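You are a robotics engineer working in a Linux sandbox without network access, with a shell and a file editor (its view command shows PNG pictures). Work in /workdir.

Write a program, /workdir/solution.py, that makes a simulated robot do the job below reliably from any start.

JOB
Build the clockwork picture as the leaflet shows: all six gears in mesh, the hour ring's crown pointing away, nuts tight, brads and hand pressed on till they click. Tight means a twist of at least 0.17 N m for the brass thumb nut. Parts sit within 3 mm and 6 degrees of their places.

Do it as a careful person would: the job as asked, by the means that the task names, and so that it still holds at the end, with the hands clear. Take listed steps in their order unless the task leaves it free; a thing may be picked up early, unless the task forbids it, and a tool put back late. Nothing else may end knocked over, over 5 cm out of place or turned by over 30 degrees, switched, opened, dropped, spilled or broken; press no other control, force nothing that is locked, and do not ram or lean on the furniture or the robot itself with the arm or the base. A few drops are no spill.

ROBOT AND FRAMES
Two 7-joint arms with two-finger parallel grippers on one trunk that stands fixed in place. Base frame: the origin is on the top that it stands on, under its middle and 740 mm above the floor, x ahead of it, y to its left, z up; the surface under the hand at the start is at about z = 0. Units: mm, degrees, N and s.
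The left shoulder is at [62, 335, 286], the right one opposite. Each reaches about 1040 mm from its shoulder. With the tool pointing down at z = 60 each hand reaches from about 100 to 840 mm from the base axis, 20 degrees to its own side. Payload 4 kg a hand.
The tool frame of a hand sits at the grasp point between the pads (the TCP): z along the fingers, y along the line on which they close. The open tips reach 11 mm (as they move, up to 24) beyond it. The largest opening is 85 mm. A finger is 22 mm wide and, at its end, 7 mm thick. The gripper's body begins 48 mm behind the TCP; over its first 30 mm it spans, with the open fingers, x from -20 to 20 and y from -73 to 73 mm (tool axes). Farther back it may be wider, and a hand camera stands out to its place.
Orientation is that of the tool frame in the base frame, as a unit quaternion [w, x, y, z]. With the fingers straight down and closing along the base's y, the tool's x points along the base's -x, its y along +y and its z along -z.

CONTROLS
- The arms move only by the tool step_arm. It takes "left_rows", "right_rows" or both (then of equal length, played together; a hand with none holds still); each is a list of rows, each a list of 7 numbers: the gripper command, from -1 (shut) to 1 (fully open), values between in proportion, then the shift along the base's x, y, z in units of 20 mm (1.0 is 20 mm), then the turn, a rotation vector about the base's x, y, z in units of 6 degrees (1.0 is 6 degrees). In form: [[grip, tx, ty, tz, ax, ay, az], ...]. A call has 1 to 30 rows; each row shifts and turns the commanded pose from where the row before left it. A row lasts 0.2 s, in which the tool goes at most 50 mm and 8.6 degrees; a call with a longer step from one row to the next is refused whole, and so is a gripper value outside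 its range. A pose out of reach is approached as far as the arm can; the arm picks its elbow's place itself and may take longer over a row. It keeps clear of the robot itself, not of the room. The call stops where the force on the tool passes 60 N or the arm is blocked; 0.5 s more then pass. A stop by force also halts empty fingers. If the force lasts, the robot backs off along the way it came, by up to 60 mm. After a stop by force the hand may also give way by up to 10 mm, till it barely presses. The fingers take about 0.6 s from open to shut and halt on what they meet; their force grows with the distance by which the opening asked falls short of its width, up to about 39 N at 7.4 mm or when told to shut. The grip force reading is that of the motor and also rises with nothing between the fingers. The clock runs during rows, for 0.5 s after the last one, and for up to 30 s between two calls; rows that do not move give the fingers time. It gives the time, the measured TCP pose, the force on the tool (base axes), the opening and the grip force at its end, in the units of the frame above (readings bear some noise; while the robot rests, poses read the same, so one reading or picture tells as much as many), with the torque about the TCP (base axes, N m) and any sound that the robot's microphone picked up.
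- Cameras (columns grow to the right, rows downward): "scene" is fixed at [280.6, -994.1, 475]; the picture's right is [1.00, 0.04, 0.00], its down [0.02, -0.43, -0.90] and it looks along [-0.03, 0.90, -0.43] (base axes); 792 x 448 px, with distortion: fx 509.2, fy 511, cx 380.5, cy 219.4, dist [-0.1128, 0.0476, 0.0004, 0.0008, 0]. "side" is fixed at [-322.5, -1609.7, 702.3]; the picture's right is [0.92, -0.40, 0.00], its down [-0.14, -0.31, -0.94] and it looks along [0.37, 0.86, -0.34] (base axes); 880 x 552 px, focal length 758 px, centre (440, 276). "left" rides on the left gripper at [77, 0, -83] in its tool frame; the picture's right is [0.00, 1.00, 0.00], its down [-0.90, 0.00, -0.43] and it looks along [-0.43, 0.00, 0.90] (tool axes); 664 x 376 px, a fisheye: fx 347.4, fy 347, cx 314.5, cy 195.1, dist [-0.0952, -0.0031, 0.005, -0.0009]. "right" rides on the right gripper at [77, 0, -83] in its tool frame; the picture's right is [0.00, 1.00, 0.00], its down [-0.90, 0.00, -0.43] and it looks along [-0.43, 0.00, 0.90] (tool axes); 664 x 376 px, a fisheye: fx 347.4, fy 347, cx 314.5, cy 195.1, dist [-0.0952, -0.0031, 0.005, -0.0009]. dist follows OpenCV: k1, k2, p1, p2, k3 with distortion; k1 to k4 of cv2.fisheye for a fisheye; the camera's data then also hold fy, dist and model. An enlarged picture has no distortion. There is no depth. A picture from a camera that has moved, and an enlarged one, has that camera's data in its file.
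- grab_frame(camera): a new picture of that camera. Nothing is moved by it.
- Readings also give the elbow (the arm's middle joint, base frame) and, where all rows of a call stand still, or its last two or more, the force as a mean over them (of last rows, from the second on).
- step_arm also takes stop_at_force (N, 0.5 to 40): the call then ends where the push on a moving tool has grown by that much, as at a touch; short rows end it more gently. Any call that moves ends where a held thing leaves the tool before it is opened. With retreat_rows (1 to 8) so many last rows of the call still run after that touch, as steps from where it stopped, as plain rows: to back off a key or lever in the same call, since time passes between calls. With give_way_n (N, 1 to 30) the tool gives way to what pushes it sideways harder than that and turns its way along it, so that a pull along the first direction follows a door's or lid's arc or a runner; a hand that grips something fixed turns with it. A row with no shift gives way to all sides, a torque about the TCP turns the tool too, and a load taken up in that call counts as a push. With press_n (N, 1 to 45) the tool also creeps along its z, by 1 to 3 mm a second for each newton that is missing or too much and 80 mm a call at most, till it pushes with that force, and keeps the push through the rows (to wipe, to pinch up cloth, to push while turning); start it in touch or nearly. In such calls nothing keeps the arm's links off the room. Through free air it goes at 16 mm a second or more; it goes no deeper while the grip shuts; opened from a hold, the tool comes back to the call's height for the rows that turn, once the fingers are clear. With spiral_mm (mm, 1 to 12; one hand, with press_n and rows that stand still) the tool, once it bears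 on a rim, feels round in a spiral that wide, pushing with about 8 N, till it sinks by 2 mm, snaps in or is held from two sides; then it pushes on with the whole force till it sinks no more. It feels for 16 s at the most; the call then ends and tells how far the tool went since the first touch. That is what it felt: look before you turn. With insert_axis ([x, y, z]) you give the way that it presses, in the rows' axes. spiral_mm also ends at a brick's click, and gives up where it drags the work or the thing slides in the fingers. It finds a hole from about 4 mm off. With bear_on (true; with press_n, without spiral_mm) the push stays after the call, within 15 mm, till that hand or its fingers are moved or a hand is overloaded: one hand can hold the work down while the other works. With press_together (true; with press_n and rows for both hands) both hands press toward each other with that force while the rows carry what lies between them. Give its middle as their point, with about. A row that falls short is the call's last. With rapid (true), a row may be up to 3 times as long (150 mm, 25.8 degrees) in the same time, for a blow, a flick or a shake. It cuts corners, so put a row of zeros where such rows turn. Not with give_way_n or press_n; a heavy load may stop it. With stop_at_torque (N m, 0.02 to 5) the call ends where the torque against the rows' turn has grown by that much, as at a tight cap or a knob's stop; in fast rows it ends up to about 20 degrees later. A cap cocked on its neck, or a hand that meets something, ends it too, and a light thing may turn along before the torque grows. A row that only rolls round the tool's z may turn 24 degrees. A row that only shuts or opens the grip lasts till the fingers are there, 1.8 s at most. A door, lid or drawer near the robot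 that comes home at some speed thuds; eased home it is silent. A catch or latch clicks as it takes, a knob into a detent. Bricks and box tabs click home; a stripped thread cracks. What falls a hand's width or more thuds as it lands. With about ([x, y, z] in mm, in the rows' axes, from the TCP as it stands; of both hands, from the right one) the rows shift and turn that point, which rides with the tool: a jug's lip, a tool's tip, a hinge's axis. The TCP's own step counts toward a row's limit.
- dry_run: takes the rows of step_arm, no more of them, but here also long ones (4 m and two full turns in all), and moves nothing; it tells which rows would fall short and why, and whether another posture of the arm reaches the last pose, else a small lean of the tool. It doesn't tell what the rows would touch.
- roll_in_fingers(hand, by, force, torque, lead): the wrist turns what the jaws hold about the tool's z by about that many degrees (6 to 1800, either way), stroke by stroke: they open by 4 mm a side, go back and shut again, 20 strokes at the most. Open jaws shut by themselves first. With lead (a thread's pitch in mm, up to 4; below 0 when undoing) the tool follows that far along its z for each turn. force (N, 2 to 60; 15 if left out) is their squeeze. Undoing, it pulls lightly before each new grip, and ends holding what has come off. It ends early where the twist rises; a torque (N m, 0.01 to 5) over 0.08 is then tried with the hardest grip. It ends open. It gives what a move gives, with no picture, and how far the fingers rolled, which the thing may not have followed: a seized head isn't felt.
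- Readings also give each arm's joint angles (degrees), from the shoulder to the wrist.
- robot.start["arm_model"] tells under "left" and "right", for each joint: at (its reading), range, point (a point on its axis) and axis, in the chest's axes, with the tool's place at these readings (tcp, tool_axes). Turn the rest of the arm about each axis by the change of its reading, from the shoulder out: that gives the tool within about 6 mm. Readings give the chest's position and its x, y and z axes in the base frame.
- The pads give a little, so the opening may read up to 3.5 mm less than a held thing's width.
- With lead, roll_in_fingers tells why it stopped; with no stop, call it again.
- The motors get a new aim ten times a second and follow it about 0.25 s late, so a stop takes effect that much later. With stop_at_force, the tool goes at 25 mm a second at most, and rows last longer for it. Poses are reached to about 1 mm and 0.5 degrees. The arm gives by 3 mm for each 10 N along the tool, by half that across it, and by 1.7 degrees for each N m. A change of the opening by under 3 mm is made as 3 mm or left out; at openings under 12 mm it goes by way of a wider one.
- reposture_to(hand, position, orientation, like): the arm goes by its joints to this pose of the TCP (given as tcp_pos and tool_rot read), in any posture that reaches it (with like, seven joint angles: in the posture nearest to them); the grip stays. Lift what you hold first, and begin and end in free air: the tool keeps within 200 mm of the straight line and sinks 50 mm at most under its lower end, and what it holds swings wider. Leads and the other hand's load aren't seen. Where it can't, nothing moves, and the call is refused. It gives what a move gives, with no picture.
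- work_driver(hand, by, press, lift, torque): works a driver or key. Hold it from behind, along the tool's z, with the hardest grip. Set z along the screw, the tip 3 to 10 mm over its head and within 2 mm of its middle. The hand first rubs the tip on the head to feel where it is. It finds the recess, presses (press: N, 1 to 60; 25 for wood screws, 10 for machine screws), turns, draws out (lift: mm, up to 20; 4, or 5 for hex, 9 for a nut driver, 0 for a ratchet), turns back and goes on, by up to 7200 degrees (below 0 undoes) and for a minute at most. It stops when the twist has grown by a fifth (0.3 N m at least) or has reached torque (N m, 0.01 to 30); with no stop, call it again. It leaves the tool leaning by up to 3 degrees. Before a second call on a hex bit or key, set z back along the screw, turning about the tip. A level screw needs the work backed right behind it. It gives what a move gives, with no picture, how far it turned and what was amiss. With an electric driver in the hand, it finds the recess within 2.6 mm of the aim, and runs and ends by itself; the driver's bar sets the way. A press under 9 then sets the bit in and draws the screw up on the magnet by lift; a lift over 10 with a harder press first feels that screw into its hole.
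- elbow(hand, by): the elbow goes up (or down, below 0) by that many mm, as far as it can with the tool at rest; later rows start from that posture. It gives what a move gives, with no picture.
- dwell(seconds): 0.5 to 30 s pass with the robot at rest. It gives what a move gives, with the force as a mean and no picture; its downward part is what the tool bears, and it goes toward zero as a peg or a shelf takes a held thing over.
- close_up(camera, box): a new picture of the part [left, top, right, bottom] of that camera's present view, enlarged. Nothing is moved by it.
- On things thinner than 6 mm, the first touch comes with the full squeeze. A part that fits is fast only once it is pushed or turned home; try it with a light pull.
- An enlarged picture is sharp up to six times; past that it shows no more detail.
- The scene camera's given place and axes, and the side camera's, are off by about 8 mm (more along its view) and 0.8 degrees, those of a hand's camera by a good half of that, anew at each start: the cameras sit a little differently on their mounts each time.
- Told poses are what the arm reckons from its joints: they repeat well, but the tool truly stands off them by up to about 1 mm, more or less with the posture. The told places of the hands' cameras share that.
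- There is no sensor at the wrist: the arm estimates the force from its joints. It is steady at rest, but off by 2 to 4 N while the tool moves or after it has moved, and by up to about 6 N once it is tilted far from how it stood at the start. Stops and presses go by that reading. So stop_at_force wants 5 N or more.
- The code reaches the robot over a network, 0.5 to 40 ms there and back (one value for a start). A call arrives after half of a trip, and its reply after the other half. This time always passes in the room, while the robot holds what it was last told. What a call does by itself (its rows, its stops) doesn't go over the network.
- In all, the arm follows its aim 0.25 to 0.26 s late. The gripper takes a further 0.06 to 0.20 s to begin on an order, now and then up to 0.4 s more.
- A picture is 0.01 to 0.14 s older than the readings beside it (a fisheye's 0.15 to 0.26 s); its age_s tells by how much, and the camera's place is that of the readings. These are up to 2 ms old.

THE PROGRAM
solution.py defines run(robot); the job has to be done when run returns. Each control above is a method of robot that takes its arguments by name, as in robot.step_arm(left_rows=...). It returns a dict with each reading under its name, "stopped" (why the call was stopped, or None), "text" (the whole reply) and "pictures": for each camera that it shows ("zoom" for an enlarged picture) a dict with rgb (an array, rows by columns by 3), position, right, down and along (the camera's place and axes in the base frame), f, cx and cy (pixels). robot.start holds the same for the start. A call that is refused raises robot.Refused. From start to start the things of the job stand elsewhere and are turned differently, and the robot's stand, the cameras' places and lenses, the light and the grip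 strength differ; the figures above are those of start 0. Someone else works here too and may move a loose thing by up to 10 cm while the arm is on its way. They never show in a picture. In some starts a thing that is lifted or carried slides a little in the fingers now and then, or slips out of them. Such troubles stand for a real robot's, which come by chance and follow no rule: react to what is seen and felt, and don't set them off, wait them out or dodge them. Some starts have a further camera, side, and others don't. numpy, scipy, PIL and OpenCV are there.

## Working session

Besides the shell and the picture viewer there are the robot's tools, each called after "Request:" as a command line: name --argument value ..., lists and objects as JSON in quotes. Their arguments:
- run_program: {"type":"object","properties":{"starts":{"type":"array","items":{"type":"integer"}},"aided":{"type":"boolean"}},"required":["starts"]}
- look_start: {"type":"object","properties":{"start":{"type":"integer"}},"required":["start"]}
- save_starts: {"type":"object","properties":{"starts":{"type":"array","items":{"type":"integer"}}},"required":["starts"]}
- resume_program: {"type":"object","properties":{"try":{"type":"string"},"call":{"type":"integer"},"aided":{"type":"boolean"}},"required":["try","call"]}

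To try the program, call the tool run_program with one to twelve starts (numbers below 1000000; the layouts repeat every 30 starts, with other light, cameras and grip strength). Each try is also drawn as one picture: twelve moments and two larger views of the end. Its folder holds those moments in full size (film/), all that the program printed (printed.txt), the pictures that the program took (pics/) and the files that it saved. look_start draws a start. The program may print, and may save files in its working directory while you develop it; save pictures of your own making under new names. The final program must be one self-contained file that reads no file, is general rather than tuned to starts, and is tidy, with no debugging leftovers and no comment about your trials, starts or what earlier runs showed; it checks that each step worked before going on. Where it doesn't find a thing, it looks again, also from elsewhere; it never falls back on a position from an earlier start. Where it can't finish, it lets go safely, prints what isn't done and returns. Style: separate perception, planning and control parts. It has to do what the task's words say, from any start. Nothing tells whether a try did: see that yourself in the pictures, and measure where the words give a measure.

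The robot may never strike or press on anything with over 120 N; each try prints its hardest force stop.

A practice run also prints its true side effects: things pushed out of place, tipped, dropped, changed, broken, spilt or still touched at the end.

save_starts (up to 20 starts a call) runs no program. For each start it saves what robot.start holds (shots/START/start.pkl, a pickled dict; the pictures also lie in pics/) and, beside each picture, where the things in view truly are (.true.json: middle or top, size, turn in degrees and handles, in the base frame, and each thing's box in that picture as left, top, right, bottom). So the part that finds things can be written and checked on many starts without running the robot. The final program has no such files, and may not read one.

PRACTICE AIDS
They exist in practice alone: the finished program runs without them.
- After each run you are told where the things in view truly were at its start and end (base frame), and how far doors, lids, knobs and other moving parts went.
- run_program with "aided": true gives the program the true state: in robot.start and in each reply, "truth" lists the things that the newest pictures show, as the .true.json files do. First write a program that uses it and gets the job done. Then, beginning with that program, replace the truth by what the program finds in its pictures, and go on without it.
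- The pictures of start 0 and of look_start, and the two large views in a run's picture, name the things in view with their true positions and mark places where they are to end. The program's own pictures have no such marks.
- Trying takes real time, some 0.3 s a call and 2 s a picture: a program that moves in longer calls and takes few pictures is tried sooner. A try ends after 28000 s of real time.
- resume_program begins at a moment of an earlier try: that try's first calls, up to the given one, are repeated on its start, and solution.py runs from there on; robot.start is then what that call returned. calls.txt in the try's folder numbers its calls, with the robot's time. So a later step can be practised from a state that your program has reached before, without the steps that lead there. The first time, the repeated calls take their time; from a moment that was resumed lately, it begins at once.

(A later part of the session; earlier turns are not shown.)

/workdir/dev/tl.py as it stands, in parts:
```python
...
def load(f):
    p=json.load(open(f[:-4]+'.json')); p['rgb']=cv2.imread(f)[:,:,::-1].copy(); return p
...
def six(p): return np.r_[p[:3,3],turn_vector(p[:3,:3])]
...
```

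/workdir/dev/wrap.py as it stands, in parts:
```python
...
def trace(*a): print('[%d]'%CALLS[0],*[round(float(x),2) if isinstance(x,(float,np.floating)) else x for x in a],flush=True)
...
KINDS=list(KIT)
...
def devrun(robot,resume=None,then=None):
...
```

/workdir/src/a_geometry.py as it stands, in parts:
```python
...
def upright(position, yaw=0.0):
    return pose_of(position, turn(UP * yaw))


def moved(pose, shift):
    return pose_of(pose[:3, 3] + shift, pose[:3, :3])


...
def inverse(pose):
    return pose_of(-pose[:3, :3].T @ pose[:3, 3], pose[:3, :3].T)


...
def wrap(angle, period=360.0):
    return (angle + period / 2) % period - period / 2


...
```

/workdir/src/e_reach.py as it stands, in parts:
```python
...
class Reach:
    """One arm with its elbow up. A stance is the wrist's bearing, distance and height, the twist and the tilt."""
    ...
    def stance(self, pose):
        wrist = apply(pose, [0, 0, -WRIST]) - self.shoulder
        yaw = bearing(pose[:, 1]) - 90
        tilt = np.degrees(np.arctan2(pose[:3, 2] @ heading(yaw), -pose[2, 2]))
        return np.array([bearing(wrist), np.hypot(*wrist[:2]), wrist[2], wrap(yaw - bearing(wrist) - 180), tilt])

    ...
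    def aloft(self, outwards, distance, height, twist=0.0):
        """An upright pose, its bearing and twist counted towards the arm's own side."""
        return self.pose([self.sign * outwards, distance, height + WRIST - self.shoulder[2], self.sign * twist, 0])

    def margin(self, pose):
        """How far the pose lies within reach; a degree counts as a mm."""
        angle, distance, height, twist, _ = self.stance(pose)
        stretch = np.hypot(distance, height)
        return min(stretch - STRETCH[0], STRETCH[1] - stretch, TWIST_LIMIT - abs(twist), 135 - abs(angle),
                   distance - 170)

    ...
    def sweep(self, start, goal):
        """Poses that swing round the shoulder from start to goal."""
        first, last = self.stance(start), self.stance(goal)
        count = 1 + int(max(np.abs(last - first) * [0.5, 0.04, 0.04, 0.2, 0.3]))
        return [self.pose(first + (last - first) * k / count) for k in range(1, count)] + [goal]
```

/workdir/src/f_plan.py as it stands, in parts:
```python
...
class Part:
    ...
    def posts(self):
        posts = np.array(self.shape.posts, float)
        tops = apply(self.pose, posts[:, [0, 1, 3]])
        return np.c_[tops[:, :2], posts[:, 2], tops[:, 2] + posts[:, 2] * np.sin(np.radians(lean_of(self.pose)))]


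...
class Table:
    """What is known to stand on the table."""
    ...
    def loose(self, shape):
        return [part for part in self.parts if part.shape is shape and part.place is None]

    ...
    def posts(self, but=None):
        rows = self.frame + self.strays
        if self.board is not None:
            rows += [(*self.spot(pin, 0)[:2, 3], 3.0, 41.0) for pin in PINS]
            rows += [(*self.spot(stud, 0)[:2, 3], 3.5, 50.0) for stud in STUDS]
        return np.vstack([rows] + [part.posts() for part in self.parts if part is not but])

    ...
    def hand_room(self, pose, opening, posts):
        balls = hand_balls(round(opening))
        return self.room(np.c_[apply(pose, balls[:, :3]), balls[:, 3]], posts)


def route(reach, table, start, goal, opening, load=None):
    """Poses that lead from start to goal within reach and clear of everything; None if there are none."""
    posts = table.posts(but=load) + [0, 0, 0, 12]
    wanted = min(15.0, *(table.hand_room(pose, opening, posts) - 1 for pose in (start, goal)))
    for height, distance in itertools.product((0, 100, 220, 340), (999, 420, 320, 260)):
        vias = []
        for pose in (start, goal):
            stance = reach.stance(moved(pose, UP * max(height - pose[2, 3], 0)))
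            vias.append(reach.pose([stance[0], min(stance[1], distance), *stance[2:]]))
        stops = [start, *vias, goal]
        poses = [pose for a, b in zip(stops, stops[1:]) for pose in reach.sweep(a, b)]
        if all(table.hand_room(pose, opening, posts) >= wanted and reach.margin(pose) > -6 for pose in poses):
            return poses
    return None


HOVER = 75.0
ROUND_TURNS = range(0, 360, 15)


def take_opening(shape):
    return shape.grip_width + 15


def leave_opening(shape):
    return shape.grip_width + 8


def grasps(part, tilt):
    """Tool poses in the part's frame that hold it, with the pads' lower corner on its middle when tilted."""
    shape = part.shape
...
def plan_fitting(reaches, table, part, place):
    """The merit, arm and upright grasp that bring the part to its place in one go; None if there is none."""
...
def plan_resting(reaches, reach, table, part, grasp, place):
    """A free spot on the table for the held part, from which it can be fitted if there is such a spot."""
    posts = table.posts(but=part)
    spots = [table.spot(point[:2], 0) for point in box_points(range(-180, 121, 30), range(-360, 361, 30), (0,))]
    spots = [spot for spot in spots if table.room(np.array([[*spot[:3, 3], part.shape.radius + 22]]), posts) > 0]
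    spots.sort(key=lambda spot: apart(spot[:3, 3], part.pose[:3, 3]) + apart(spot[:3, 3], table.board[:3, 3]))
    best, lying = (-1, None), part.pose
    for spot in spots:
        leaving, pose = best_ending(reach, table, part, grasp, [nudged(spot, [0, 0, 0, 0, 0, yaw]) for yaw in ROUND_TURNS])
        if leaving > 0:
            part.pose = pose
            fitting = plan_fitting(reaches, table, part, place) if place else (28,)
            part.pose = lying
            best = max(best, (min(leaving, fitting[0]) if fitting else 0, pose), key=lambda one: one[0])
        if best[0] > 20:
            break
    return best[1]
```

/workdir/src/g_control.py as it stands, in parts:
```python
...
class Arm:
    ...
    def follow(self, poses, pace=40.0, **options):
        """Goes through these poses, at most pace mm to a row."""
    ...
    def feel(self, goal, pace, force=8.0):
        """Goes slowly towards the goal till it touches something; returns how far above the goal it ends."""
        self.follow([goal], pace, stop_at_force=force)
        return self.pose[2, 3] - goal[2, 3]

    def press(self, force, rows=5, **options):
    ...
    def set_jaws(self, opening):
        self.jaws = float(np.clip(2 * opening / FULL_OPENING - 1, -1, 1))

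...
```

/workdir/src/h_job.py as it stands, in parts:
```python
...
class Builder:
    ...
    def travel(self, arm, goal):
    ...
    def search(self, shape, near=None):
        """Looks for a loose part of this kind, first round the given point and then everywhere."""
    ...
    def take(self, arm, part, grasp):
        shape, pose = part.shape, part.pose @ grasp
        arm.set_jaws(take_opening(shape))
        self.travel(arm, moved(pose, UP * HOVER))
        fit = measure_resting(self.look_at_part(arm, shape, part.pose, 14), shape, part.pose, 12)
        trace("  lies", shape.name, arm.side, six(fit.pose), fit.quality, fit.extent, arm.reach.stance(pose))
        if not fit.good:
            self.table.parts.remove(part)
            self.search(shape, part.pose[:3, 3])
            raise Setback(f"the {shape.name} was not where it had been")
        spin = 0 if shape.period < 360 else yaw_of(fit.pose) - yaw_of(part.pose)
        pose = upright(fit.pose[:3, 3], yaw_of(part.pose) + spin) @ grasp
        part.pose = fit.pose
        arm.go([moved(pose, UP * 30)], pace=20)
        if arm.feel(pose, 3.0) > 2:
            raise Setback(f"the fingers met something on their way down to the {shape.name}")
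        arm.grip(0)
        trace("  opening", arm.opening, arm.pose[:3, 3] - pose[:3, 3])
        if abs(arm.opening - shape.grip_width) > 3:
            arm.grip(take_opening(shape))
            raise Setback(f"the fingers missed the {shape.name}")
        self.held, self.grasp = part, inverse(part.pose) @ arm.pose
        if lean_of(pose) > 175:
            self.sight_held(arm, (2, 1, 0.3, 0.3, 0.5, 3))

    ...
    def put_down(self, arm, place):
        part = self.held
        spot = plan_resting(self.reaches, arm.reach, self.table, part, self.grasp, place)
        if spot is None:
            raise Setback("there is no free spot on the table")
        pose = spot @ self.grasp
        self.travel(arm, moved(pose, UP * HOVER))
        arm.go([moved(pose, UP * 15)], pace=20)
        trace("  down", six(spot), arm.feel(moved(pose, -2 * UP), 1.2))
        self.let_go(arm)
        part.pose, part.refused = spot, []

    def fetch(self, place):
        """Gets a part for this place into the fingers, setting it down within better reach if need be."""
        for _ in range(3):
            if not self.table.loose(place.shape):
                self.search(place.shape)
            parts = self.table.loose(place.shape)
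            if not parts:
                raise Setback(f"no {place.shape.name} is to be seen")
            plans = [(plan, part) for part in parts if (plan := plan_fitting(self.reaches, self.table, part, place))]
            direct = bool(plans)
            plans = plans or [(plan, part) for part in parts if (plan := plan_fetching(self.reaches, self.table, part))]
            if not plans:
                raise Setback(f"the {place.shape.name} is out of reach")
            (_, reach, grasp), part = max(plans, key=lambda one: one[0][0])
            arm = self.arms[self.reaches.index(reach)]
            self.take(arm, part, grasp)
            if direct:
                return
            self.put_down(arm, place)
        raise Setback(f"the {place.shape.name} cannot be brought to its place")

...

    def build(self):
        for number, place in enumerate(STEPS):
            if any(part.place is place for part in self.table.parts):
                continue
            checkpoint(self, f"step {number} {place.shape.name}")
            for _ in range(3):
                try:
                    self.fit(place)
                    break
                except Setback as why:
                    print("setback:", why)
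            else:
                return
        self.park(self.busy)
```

View /workdir/pics/m.png

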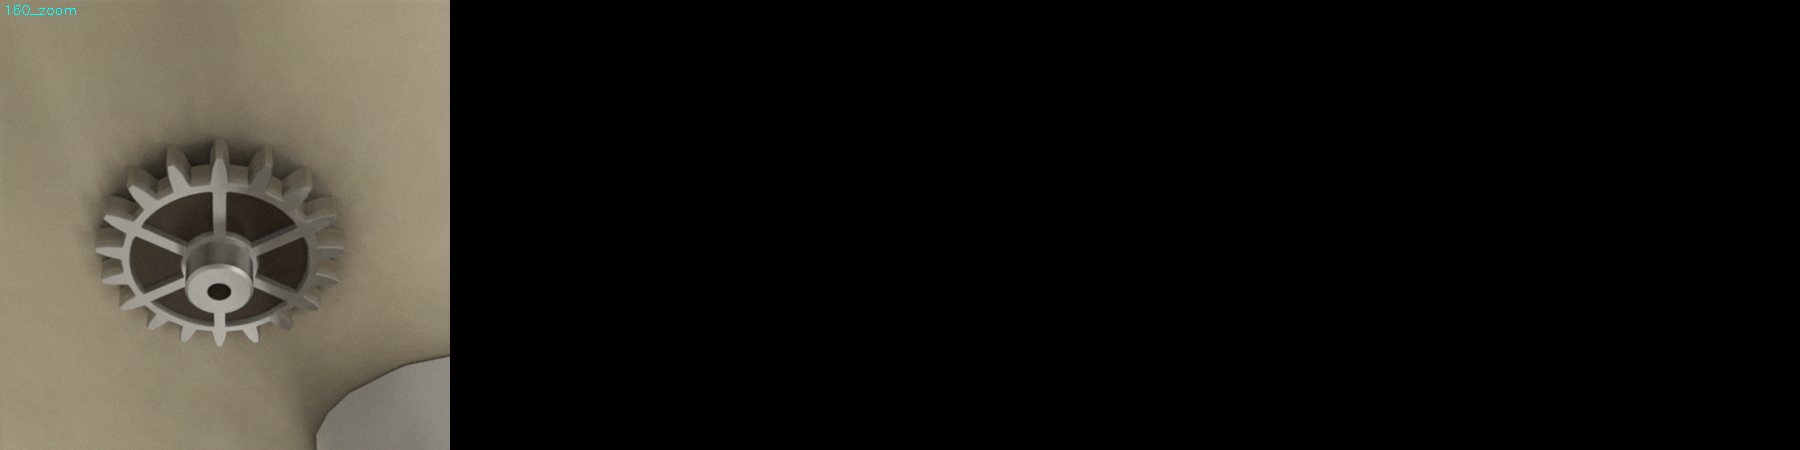

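```bash
cd /workdir && cat > dev/off.py <<'E'
exec(open('/workdir/dev/wrap.py').read())
def offline(run,call):
    st=pickle.load(open(glob.glob('/workdir/runs/%s*/state_%d.pkl'%(run,call))[0],'rb'))
    R=[Reach(st['model'],s) for s in ('left','right')]; t=Table([r.shoulder for r in R]); t.board,t.leaflet=st['board'],st['leaflet']
    t.parts=[Part(KINDS[k],p,STEPS[s] if s is not None else None) for k,p,s in st['parts']]
    return R,t,st
E
python3 - <<'E'
exec(open('/workdir/dev/off.py').read())
R,t,st=offline('013',133); r=R[0]
s=r.aloft(-77,600,230,0); print(six(s), t.hand_room(s,85,t.posts()), r.margin(s))
g=r.aloft(50,330,335,0)
for h,d in ((0,999),(340,420),(340,260)):
    vias=[]
    for pose in (s,g):
        a=r.stance(moved(pose,UP*max(h-pose[2,3],0))); vias.append(r.pose([a[0],min(a[1],d),*a[2:]]))
    stops=[s,*vias,g]; P=[p for a,b in zip(stops,stops[1:]) for p in r.sweep(a,b)]
    print(np.array([t.hand_room(p,85,t.posts()) for p in P]).round(), min(r.margin(p) for p in P))
print(route(r,t,s,g,85) is None)
E
python3 -c "
import json;print(json.load(open('/workdir/runs/013_start6/pics/186_left.json')))"
```

```text
[ 194.97 -254.62  230.    140.87 -112.05    0.  ] 26.751883559461845 58.0
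[ 27.  47.  67.  87. 107. 128. 148. 168. 187. 178. 168. 160. 152. 144. 137. 131. 125. 120. 115. 111. 107. 103.  98.  94.  91.  88.  86.  88.  90.  91.  93.  95.  96.
  98. 100. 101. 103. 105. 110. 115. 121. 128. 135. 143. 156. 172. 182. 189. 197. 205. 213. 221. 229. 238. 247. 256. 266. 275. 285. 283. 279. 280. 276. 272. 268. 268.] 58.0
[ 38.  53.  69.  86. 105. 114. 101.  84.  93. 103. 112. 123. 133. 143. 154. 164. 175. 186. 196. 207. 218. 228. 239. 249. 251. 246. 241. 237. 231. 226. 220. 215. 211.
 207. 203. 200. 198. 196. 194. 193. 193. 193. 193. 194. 195. 197. 199. 202. 205. 208. 212. 217. 222. 227. 232. 238. 245. 252. 259. 266. 272. 278. 280. 279. 278. 276.
 275. 273. 272. 271. 269. 268. 268.] 58.0
[ 39.  55.  73.  82.  91. 104.  92.  73.  55.  40.  29.  25.  29.  39.  46.  54.  61.  70.  78.  87.  95. 104. 113. 123. 132. 141. 150. 159. 169. 178. 187. 196. 199.
 199. 199. 199. 199. 199. 199. 199. 199. 199. 199. 199. 199. 199. 199. 199. 199. 199. 199. 199. 199. 199. 199. 199. 199. 199. 199. 199. 199. 199. 199. 199. 199. 199.
 199. 199. 199. 199. 199. 199. 199. 199. 199. 199. 199. 199. 222. 245. 268.] 58.0
False
{'position': [212.0, -330.5, 312.5], 'right': [-0.9748, -0.2227, 0.0], 'down': [-0.2006, 0.8779, 0.4348], 'along': [-0.0969, 0.4239, -0.9006], 'f': 347.4, 'cx': 314.5, 'cy': 195.1, 'fy': 347.0, 'dist': [-0.0952, -0.0031, 0.005, -0.0009], 'model': 'fisheye', 'age_s': 0.207}
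```

```bash
cd /workdir && python3 - <<'E'
exec(open('/workdir/dev/off.py').read())
R,t,st=offline('013',133); r=R[0]
p=t.loose(GEARS[1])[0]; p.pose=upright([184,-349,0],21)
m,rr,g=plan_fitting(R,t,p,STEPS[1]); print(m,rr.sign,rr.stance(p.pose@g))
s=r.aloft(-77,600,230,0); g=moved(p.pose@g,UP*75)
po=t.posts()+[0,0,0,12]
print(t.hand_room(s,85,po),t.hand_room(g,85,po),t.hand_room(g,31,po))
for h,d in ((0,999),(0,420),(220,420)):
    vias=[]
    for pose in (s,g):
        a=r.stance(moved(pose,UP*max(h-pose[2,3],0))); vias.append(r.pose([a[0],min(a[1],d),*a[2:]]))
    stops=[s,*vias,g]; P=[p for a,b in zip(stops,stops[1:]) for p in r.sweep(a,b)]
    print(np.array([t.hand_room(p,85,po) for p in P]).round(), min(r.margin(p) for p in P))
E
```

```text
16.41437494676435 1.0 [-79.65 690.23  56.1  120.65   0.  ]
26.751883559461845 14.13661938457598 14.13661938457598
[27. 23. 19. 17. 16. 16. 17. 19. 22. 25. 28. 22. 15.  9.  4. -0. -3. -5. -6. -5. -2.  1.  5. 11. 16. 14. 14.] 9.430281039667875
[ 38.  47.  54.  64.  77.  92. 101.  84.  86.  81.  77.  73.  69.  66.  63.  60.  59.  58.  57.  58.  58.  60.  62.  64.  67.  71.  74.  74.  43.  36.  33.  32.  31.
  52.  73.  67.  46.  27.  10.  -2.  -7.  -4.   7.  14.] 9.430281039667875
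[ 38.  47.  54.  64.  77.  92. 101.  84.  86.  81.  77.  73.  69.  66.  63.  60.  59.  58.  57.  58.  58.  60.  62.  64.  67.  71.  74.  74.  70.  66.  62.  59.  56.
  71.  88.  67.  46.  27.  10.  -2.  -7.  -4.   7.  14.] 9.430281039667875
```

```bash
cd /workdir && python3 - <<'E'
s=open('src/f_plan.py').read()
i=s.index('def route('); j=s.index('HOVER = 75.0')
s=s[:i]+'''def route(reach, table, start, goal, opening, load=None):
    """Poses that lead from start to goal within reach and clear of everything; None if there are none."""
    posts = table.posts(but=load) + [0, 0, 0, 12]
    rooms = [table.hand_room(pose, opening, posts) for pose in (start, goal)]
    wanted = min(12.0, min(rooms) - 1)

    def clear(a, b):
        return all(reach.margin(pose) > -6 and table.hand_room(pose, opening, posts) >= wanted
                   for pose in reach.sweep(a, b))

    def exits(pose):
        found = []
        for height, distance, swing in itertools.product((0, 220, 340), (999, 420, 280), (0, -15, 15)):
            stance = reach.stance(moved(pose, UP * max(height - pose[2, 3], 0)))
            via = reach.pose([stance[0] + swing, min(stance[1], distance), *stance[2:]])
            if clear(pose, via):
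                found.append((np.linalg.norm(via[:3, 3] - pose[:3, 3]), via))
        return found

    if rooms[1] < 0 or reach.margin(goal) < -6:
        return None
    if clear(start, goal):
        return reach.sweep(start, goal)
    for (_, out), (_, into) in sorted(itertools.product(exits(start), exits(goal)), key=lambda two: two[0][0] + two[1][0]):
        if clear(out, into):
            return reach.sweep(start, out) + reach.sweep(out, into) + reach.sweep(into, goal)
    return None


'''+s[j:]
s=s.replace("if best[0] > 20:","if best[0] > 26.4:")
open('src/f_plan.py','w').write(s)
s=open('src/h_job.py').read()
s=s.replace('''        arm.set_jaws(take_opening(shape))
        self.travel(arm, moved(pose, UP * HOVER))
        fit = measure''','''        part.refused.append(pose)
        arm.set_jaws(take_opening(shape))
        self.travel(arm, moved(pose, UP * HOVER))
        fit = measure''').replace('''        self.held, self.grasp = part, inverse(part.pose) @ arm.pose
''','''        self.held, self.grasp = part, inverse(part.pose) @ arm.pose
        part.refused.clear()
''').replace("part.pose, part.refused = spot, []","part.pose = spot").replace('''            for _ in range(3):
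                try:''','''            for _ in range(5):
                try:''')
open('src/h_job.py','w').write(s)
E
cat > solution.py <<'E'
exec(open('/workdir/dev/wrap.py').read())
def run(robot): devrun(robot,('013',133))
E
```

```text
(no output)
```

Request:
resume_program --try "013_start6" --call 133 --aided true

```text
start 6: the program ran to its end; ended at 433 s after 115 calls; force stops 0; side effects: none; picture: runs/014_start6/film.png
truly, at the start (base frame, mm): largest brass gear middle [393.0, 180.0, 14.0], turned 87.0 degrees; large pewter gear middle [130.0, -422.0, 7.0], turned -96.0 degrees; smallest copper gear middle [478.0, 289.0, 7.0], turned 115.0 degrees; medium brass gear middle [284.0, -259.0, 7.0], turned -104.0 degrees; small pewter gear middle [102.0, -225.0, 7.0], turned 19.0 degrees; broad copper gear middle [415.0, -400.0, 7.0], turned -42.0 degrees; copper spacer middle [97.0, 62.0, 7.0], turned -79.0 degrees; copper spacer middle [407.0, 397.0, 7.0], turned -131.0 degrees; hour ring middle [265.0, 302.0, 12.0], turned 0.0 degrees; enamel brad middle [155.0, -121.0, 6.0], turned -3.0 degrees; enamel brad middle [107.0, -113.0, 6.0], turned 136.0 degrees; enamel brad middle [242.0, -187.0, 6.0], turned -6.0 degrees; enamel brad middle [152.0, -41.0, 6.0], turned 146.0 degrees; enamel brad middle [438.0, -8.0, 6.0], turned -83.0 degrees; brass thumb nut middle [183.0, 14.0, 7.0], turned -132.0 degrees; brass thumb nut middle [159.0, 327.0, 7.0], turned -108.0 degrees
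truly, at the end (base frame, mm): largest brass gear middle [315.0, 72.0, 34.0], turned 164.0 degrees; large pewter gear middle [327.0, 16.0, 27.0], turned -56.0 degrees; smallest copper gear middle [292.0, -9.0, 27.0], turned -106.0 degrees; medium brass gear middle [283.0, -45.0, 27.0], turned -91.0 degrees; small pewter gear middle [321.0, -57.0, 27.0], turned -70.0 degrees; broad copper gear middle [416.0, -398.0, 7.0], turned -27.0 degrees; copper spacer middle [97.0, 62.0, 7.0], turned -79.0 degrees; copper spacer middle [407.0, 397.0, 7.0], turned -131.0 degrees; hour ring middle [265.0, 302.0, 12.0], turned 0.0 degrees; enamel brad middle [155.0, -121.0, 6.0], turned -3.0 degrees; enamel brad middle [107.0, -113.0, 6.0], turned 136.0 degrees; enamel brad middle [242.0, -187.0, 6.0], turned -6.0 degrees; enamel brad middle [152.0, -41.0, 6.0], turned 146.0 degrees; enamel brad middle [438.0, -8.0, 6.0], turned -83.0 degrees; brass thumb nut middle [183.0, 14.0, 7.0], turned -132.0 degrees; brass thumb nut middle [159.0, 327.0, 7.0], turned -108.0 degrees
.12 -0.   -0.7   0.09] 0.94 0.55
[195]   short -0.35 [-0.14  0.28] [-1.2, 1.5, 3.3] None
[198]   seat [ -0.23   0.18  -0.76   0.01  -0.34 145.84] 0.92 0.89
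[198] == step 3 medium brass gear t 355.4
[200]   lies medium brass gear left [ 284.83 -258.11   -0.02    0.09    0.03   -1.26] 0.96 0.96 [-69.25 629.78  56.05 -22.32   0.06]
[203]   opening 15.6 [ 0.47 -0.09 -0.48]
[204]   held [-0.16  0.47 31.42] [ 0.26 -0.83 -0.03  0.01 -0.06  0.59] 0.96 0.58
[207]   board [315.41   0.64  18.02   0.06  -0.03   0.07]
[208]   held [ 0.1  -0.35 31.38] [ 0.07  0.17 -0.    0.04  0.01 -0.05] 0.96 0.57
[210]   short -0.43 [0.45 0.32] [-1.6, 2.4, 6.0] None
[213]   seat [ 0.43  0.46 -0.52  0.2  -0.03 11.95] 0.92 0.91
[213] == step 4 small pewter gear t 378.1
[215]   lies small pewter gear left [ 102.01 -224.15   -0.07    0.03    0.03  -10.63] 0.95 0.95 [-85.58 555.26  56.05 104.95  -0.03]
[218]   opening 15.9 [-0.01 -0.45 -0.93]
[219]   held [ 0.16 -0.42 30.97] [-0.36  0.09  0.07  0.02 -0.06 -0.01] 0.95 0.5
[222]   board [315.05   0.54  18.21   0.06  -0.01   0.14]
[223]   held [-0.2  -0.33 31.04] [-0.12  0.29  0.19 -0.01 -0.34 -0.07] 0.96 0.51
[225]   short -0.48 [ 0.5  -0.11] [-0.6, 1.7, 2.1] None
[228]   seat [  0.43  -0.09  -0.4    0.1    0.29 -99.81] 0.9 0.9
[228] == step 5 broad copper gear t 402.2
[231]   lies broad copper gear right [ 414.62 -398.78   -0.09    0.07    0.01    3.04] 0.93 0.93 [-11.1  360.21  56.1   44.13  -0.02]
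[234]   opening 15.2 [-0.02  0.08 -0.31]
[235]   held [-0.17  0.1  31.59] [-0.33 -0.34  0.02  0.05 -0.1  -0.33] 0.96 0.6
setback: the right arm did not get there: stopped in row 6 (right hand): the held thing left the tool; the commanded pose is now the measured one
[238]   board [315.19   0.23  17.99   0.08   0.11  -0.22]
[239]   held [-0.5  -0.24 31.62] [ 3.17 -0.16  0.58  0.03 -0.34 -4.1 ] 0.08 0.03
setback: the broad copper gear does not show in the fingers
[241]   board [314.92   0.15  17.98   0.01   0.1   -0.19]
[242]   held [-0.5  -0.24 31.62] [ 3.5  -1.4   0.02  0.01  0.   -2.  ] 0.0 0.0
setback: the broad copper gear does not show in the fingers
[244]   board [315.25   0.29  18.16   0.     0.07  -0.13]
[245]   held [-0.5  -0.24 31.62] [-2.49 -1.06 -1.09 -0.03  0.57  1.24] 0.13 0.05
setback: the broad copper gear does not show in the fingers
[247]   board [315.32   0.21  17.9    0.02   0.07  -0.23]
[248]   held [-0.5  -0.24 31.62] [ 2.59 -0.38  0.36 -0.   -0.33 -7.53] 0.09 0.03
setback: the broad copper gear does not show in the fingers
```

```bash
cd /workdir && head -32 runs/014_start6/printed.txt | cut -c1-170; python3 - <<'E'
s=open('src/h_job.py').read()
s=s.replace('''    def build(self):''','''    def recover(self):
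        arm, part = self.busy, self.held
        if part and arm.opening < part.shape.grip_width - 5:
            self.held = None
            self.table.parts.remove(part)
            self.search(part.shape, arm.pose[:3, 3])

    def build(self):''').replace('''                    print("setback:", why)
''','''                    print("setback:", why)
                    self.recover()
''')
open('src/h_job.py','w').write(s)
E
cat > solution.py <<'E'
exec(open('/workdir/dev/wrap.py').read())
def run(robot): devrun(robot,('014',228))
E
grep -n "" runs/014_start6/calls.txt | sed -n '1,3p;132,137p;226,232p'
```

```text
[135] == step 1 large pewter gear t 211.9
[138]   lies large pewter gear right [ 130.01 -421.04    0.04    0.16    0.12    3.57] 0.91 0.91 [-80.02 280.13   1.84 -16.42  35.02]
[141]   opening 15.9 [-0.03 -0.04  0.36]
[146]   down [ 165.19   90.22    0.     -0.     -0.   -179.83] 1.62
[151]   lies large pewter gear left [ 165.7    91.86   -0.16    0.07    0.06 -179.65] 0.97 0.97 [-66.31 261.84  56.1   76.48   0.  ]
[154]   opening 0.0 [ 0.1  -0.46  1.56]
setback: the fingers missed the large pewter gear
[158]   lies large pewter gear left [157.78 100.34  -0.16  -0.07  -0.06 178.35] 0.0 0.0 [-66.14 260.66  55.94 116.49  -0.06]
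setback: the large pewter gear was not where it had been
[168]   lies large pewter gear right [177.36 168.73  -0.05   0.03   0.02   0.46] 0.94 0.94 [ 76.78 513.09  56.07 104.06  -0.  ]
[171]   opening 15.6 [-0.56 -0.13  2.05]
[172]   held [-0.7  -0.01 33.95] [ 0.44 -0.16  0.21 -0.01  0.01  0.12] 0.92 0.62
[175]   board [314.66   0.49  18.12   0.07  -0.01  -0.19]
[176]   held [-0.26 -0.17 34.15] [ 0.13 -0.01  0.26  0.    0.04  0.16] 0.95 0.64
[178]   short -0.35 [-0.11 -0.14] [-3.5, -0.1, -0.3] None
[181]   seat [   0.05    0.33    0.05   -0.17    0.04 -136.09] 0.91 0.91
[181] == step 2 smallest copper gear t 319.8
[184]   lies smallest copper gear left [477.23 289.09  -0.05  -0.    -0.03   6.8 ] 0.95 0.94 [ -5.38 419.22  56.11 122.17  -0.  ]
[187]   opening 15.9 [ 0.07  0.31 -0.45]
[188]   held [-0.16 -0.18 31.45] [-0.37  0.22  0.06  0.01  0.07 -0.1 ] 0.93 0.55
[192]   board [315.53   0.91  18.09   0.05  -0.07   0.17]
[193]   held [-0.53  0.05 31.5 ] [-0.95 -0.1  -0.12 -0.   -0.7   0.09] 0.94 0.55
[195]   short -0.35 [-0.14  0.28] [-1.2, 1.5, 3.3] None
[198]   seat [ -0.23   0.18  -0.76   0.01  -0.34 145.84] 0.92 0.89
[198] == step 3 medium brass gear t 355.4
[200]   lies medium brass gear left [ 284.83 -258.11   -0.02    0.09    0.03   -1.26] 0.96 0.96 [-69.25 629.78  56.05 -22.32   0.06]
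[203]   opening 15.6 [ 0.47 -0.09 -0.48]
[204]   held [-0.16  0.47 31.42] [ 0.26 -0.83 -0.03  0.01 -0.06  0.59] 0.96 0.58
[207]   board [315.41   0.64  18.02   0.06  -0.03   0.07]
[208]   held [ 0.1  -0.35 31.38] [ 0.07  0.17 -0.    0.04  0.01 -0.05] 0.96 0.57
[210]   short -0.43 [0.45 0.32] [-1.6, 2.4, 6.0] None
[213]   seat [ 0.43  0.46 -0.52  0.2  -0.03 11.95] 0.92 0.91
1:1 0.1 s grab_frame
2:2 0.1 s grab_frame
3:3 1.7 s step_arm
132:132 211.9 s step_arm
133:133 211.9 s close_up
134:134 212.0 s grab_frame
135:135 212.0 s grab_frame
136:136 216.5 s step_arm
137:137 219.9 s step_arm
226:226 400.6 s step_arm
227:227 402.2 s step_arm
228:228 402.2 s close_up
229:229 408.4 s step_arm
230:230 413.3 s step_arm
231:231 413.3 s close_up
232:232 414.9 s step_arm
```

```bash
cd /workdir && python3 - <<'E'
s=open('src/g_control.py').read()
s=s.replace('''        self.follow([goal], pace, stop_at_force=force)
''','''        self.follow([goal], pace, stop_at_force=force)
        trace("    feel", self.pose[:3, 3] - goal[:3, 3], self.reading[self.side + "_wrist_force"], str(self.reading["stopped"])[:70])
''')
open('src/g_control.py','w').write(s)
E
```

```text
(no output)
```

Request:
resume_program --try "014_start6" --call 228 --aided true

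```text
start 6: the program ran to its end; ended at 489 s after 53 calls; force stops 0; side effects: gc brad4 is still touched; picture: runs/015_start6/film.png
truly, at the start (base frame, mm): largest brass gear middle [393.0, 180.0, 14.0], turned 87.0 degrees; large pewter gear middle [130.0, -422.0, 7.0], turned -96.0 degrees; smallest copper gear middle [478.0, 289.0, 7.0], turned 115.0 degrees; medium brass gear middle [284.0, -259.0, 7.0], turned -104.0 degrees; small pewter gear middle [102.0, -225.0, 7.0], turned 19.0 degrees; broad copper gear middle [415.0, -400.0, 7.0], turned -42.0 degrees; copper spacer middle [97.0, 62.0, 7.0], turned -79.0 degrees; copper spacer middle [407.0, 397.0, 7.0], turned -131.0 degrees; hour ring middle [265.0, 302.0, 12.0], turned 0.0 degrees; enamel brad middle [155.0, -121.0, 6.0], turned -3.0 degrees; enamel brad middle [107.0, -113.0, 6.0], turned 136.0 degrees; enamel brad middle [242.0, -187.0, 6.0], turned -6.0 degrees; enamel brad middle [152.0, -41.0, 6.0], turned 146.0 degrees; enamel brad middle [438.0, -8.0, 6.0], turned -83.0 degrees; brass thumb nut middle [183.0, 14.0, 7.0], turned -132.0 degrees; brass thumb nut middle [159.0, 327.0, 7.0], turned -108.0 degrees
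truly, at the end (base frame, mm): largest brass gear middle [299.0, 68.0, 92.0], turned 180.0 degrees; large pewter gear middle [324.0, 21.0, 69.0], turned -39.0 degrees; smallest copper gear middle [297.0, -11.0, 61.0], turned -91.0 degrees; medium brass gear middle [297.0, -47.0, 50.0], turned -75.0 degrees; small pewter gear middle [337.0, -48.0, 47.0], turned -53.0 degrees; broad copper gear middle [371.0, -72.0, 37.0], turned 10.0 degrees; copper spacer middle [97.0, 62.0, 7.0], turned -79.0 degrees; copper spacer middle [407.0, 397.0, 7.0], turned -131.0 degrees; hour ring middle [265.0, 302.0, 12.0], turned 0.0 degrees; enamel brad middle [155.0, -121.0, 6.0], turned -3.0 degrees; enamel brad middle [107.0, -113.0, 6.0], turned 136.0 degrees; enamel brad middle [242.0, -187.0, 6.0], turned -6.0 degrees; enamel brad middle [325.0, 17.0, 81.0], turned -157.0 degrees; enamel brad middle [438.0, -8.0, 6.0], turned -83.0 degrees; brass thumb nut middle [183.0, 14.0, 7.0], turned -132.0 degrees; brass thumb nut middle [159.0, 327.0, 7.0], turned -108.0 degrees
[230] == step 5 broad copper gear t 402.2
[233]   lies broad copper gear right [ 414.71 -399.22   -0.05    0.05    0.03    3.05] 0.93 0.93 [-11.1  360.21  56.1   44.13  -0.02]
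[235]     feel [-0.11 -0.08 -0.35] [-2.2, -0.3, 0.9] None
[236]   opening 15.2 [-0.01 -0.18 -0.25]
[237]   held [ 0.14 -0.27 31.65] [-0.15 -0.05  0.13  0.01  0.01 -0.16] 0.94 0.59
[240]   board [315.27   0.16  17.79   0.03   0.08  -0.23]
[241]   held [-0.01 -0.32 31.78] [-0.09  0.04  0.57  0.03 -0.06 -0.05] 0.95 0.61
[243]     feel [ 0.31 -0.16  0.45] [-1.3, 0.5, 1.5] None
[243]   short -0.55 [ 0.31 -0.16] [-1.3, 0.5, 1.5] None
[246]   seat [ 0.02  0.01 -0.23 -0.09  0.13 39.34] 0.89 0.89
[246] == step 6 enamel brad t 433.2
[248]   lies enamel brad right [151.62 -40.81   0.04   0.01  -0.01  -4.2 ] 0.96 0.7 [ 72.38 304.49  50.62 -36.32  -0.01]
[250]     feel [ 0.08  0.01 -0.54] [-1.7, 0.7, -0.5] None
[251]   opening 15.9 [ 0.08  0.01 -0.34]
[252]   held [-0.06 -0.09 26.06] [-0.2  -0.32 -0.07 -0.01  0.08  0.16] 0.93 0.53
[255]   board [314.56   0.16  18.07   0.02   0.08  -0.18]
[256]   held [-0.26 -0.41 25.98] [ 0.33  0.1  -0.74  0.01  0.07  0.27] 0.95 0.53
[258]     feel [0.27 0.37 2.61] [-1.4, 0.0, 1.4] stopped in row 12 (right hand): the force on the tool changed by as mu
[258]   short 1.61 [0.27 0.37] [-1.4, 0.0, 1.4] stopped in row 12 (right hand): the force on the tool changed by as much as was asked; the commanded pose now lies on the row's line, as far along as the tool got
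[262]     feel [0.55 0.41 2.2 ] [-0.7, 0.1, 4.1] None
[262]   touch 0.2
[263]     heard snap
[263]   press 25 [ 0.55  0.31 -1.3 ] snap [-3.6, -4.5, 24.9]
setback: the right arm did not get there: out of reach
[268]   lies enamel brad left [327.32  15.78  36.16   0.17   0.05  15.65] 0.94 0.69 [-49.68 413.25  86.76 -45.41   0.16]
[270]     feel [0.38 0.02 1.04] [-1.1, 1.8, -0.4] None
[271]   opening 15.6 [0.38 0.02 1.04]
[272]   held [-0.02  0.46 27.44] [ 0.94 -0.42  0.   -0.01  0.07  0.28] 0.92 0.52
setback: the board does not show
setback: the board does not show
setback: the board does not show
setback: the board does not show
```

```bash
cd /workdir; cut -c1-330 runs/015_start6/printed.txt | grep -v "  board" | head -150
```

```text
[230] == step 5 broad copper gear t 402.2
[233]   lies broad copper gear right [ 414.71 -399.22   -0.05    0.05    0.03    3.05] 0.93 0.93 [-11.1  360.21  56.1   44.13  -0.02]
[235]     feel [-0.11 -0.08 -0.35] [-2.2, -0.3, 0.9] None
[236]   opening 15.2 [-0.01 -0.18 -0.25]
[237]   held [ 0.14 -0.27 31.65] [-0.15 -0.05  0.13  0.01  0.01 -0.16] 0.94 0.59
[241]   held [-0.01 -0.32 31.78] [-0.09  0.04  0.57  0.03 -0.06 -0.05] 0.95 0.61
[243]     feel [ 0.31 -0.16  0.45] [-1.3, 0.5, 1.5] None
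[243]   short -0.55 [ 0.31 -0.16] [-1.3, 0.5, 1.5] None
[246]   seat [ 0.02  0.01 -0.23 -0.09  0.13 39.34] 0.89 0.89
[246] == step 6 enamel brad t 433.2
[248]   lies enamel brad right [151.62 -40.81   0.04   0.01  -0.01  -4.2 ] 0.96 0.7 [ 72.38 304.49  50.62 -36.32  -0.01]
[250]     feel [ 0.08  0.01 -0.54] [-1.7, 0.7, -0.5] None
[251]   opening 15.9 [ 0.08  0.01 -0.34]
[252]   held [-0.06 -0.09 26.06] [-0.2  -0.32 -0.07 -0.01  0.08  0.16] 0.93 0.53
[256]   held [-0.26 -0.41 25.98] [ 0.33  0.1  -0.74  0.01  0.07  0.27] 0.95 0.53
[258]     feel [0.27 0.37 2.61] [-1.4, 0.0, 1.4] stopped in row 12 (right hand): the force on the tool changed by as mu
[258]   short 1.61 [0.27 0.37] [-1.4, 0.0, 1.4] stopped in row 12 (right hand): the force on the tool changed by as much as was asked; the commanded pose now lies on the row's line, as far along as the tool got
[262]     feel [0.55 0.41 2.2 ] [-0.7, 0.1, 4.1] None
[262]   touch 0.2
[263]     heard snap
[263]   press 25 [ 0.55  0.31 -1.3 ] snap [-3.6, -4.5, 24.9]
setback: the right arm did not get there: out of reach
[268]   lies enamel brad left [327.32  15.78  36.16   0.17   0.05  15.65] 0.94 0.69 [-49.68 413.25  86.76 -45.41   0.16]
[270]     feel [0.38 0.02 1.04] [-1.1, 1.8, -0.4] None
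[271]   opening 15.6 [0.38 0.02 1.04]
[272]   held [-0.02  0.46 27.44] [ 0.94 -0.42  0.   -0.01  0.07  0.28] 0.92 0.52
setback: the board does not show
setback: the board does not show
setback: the board does not show
setback: the board does not show
```

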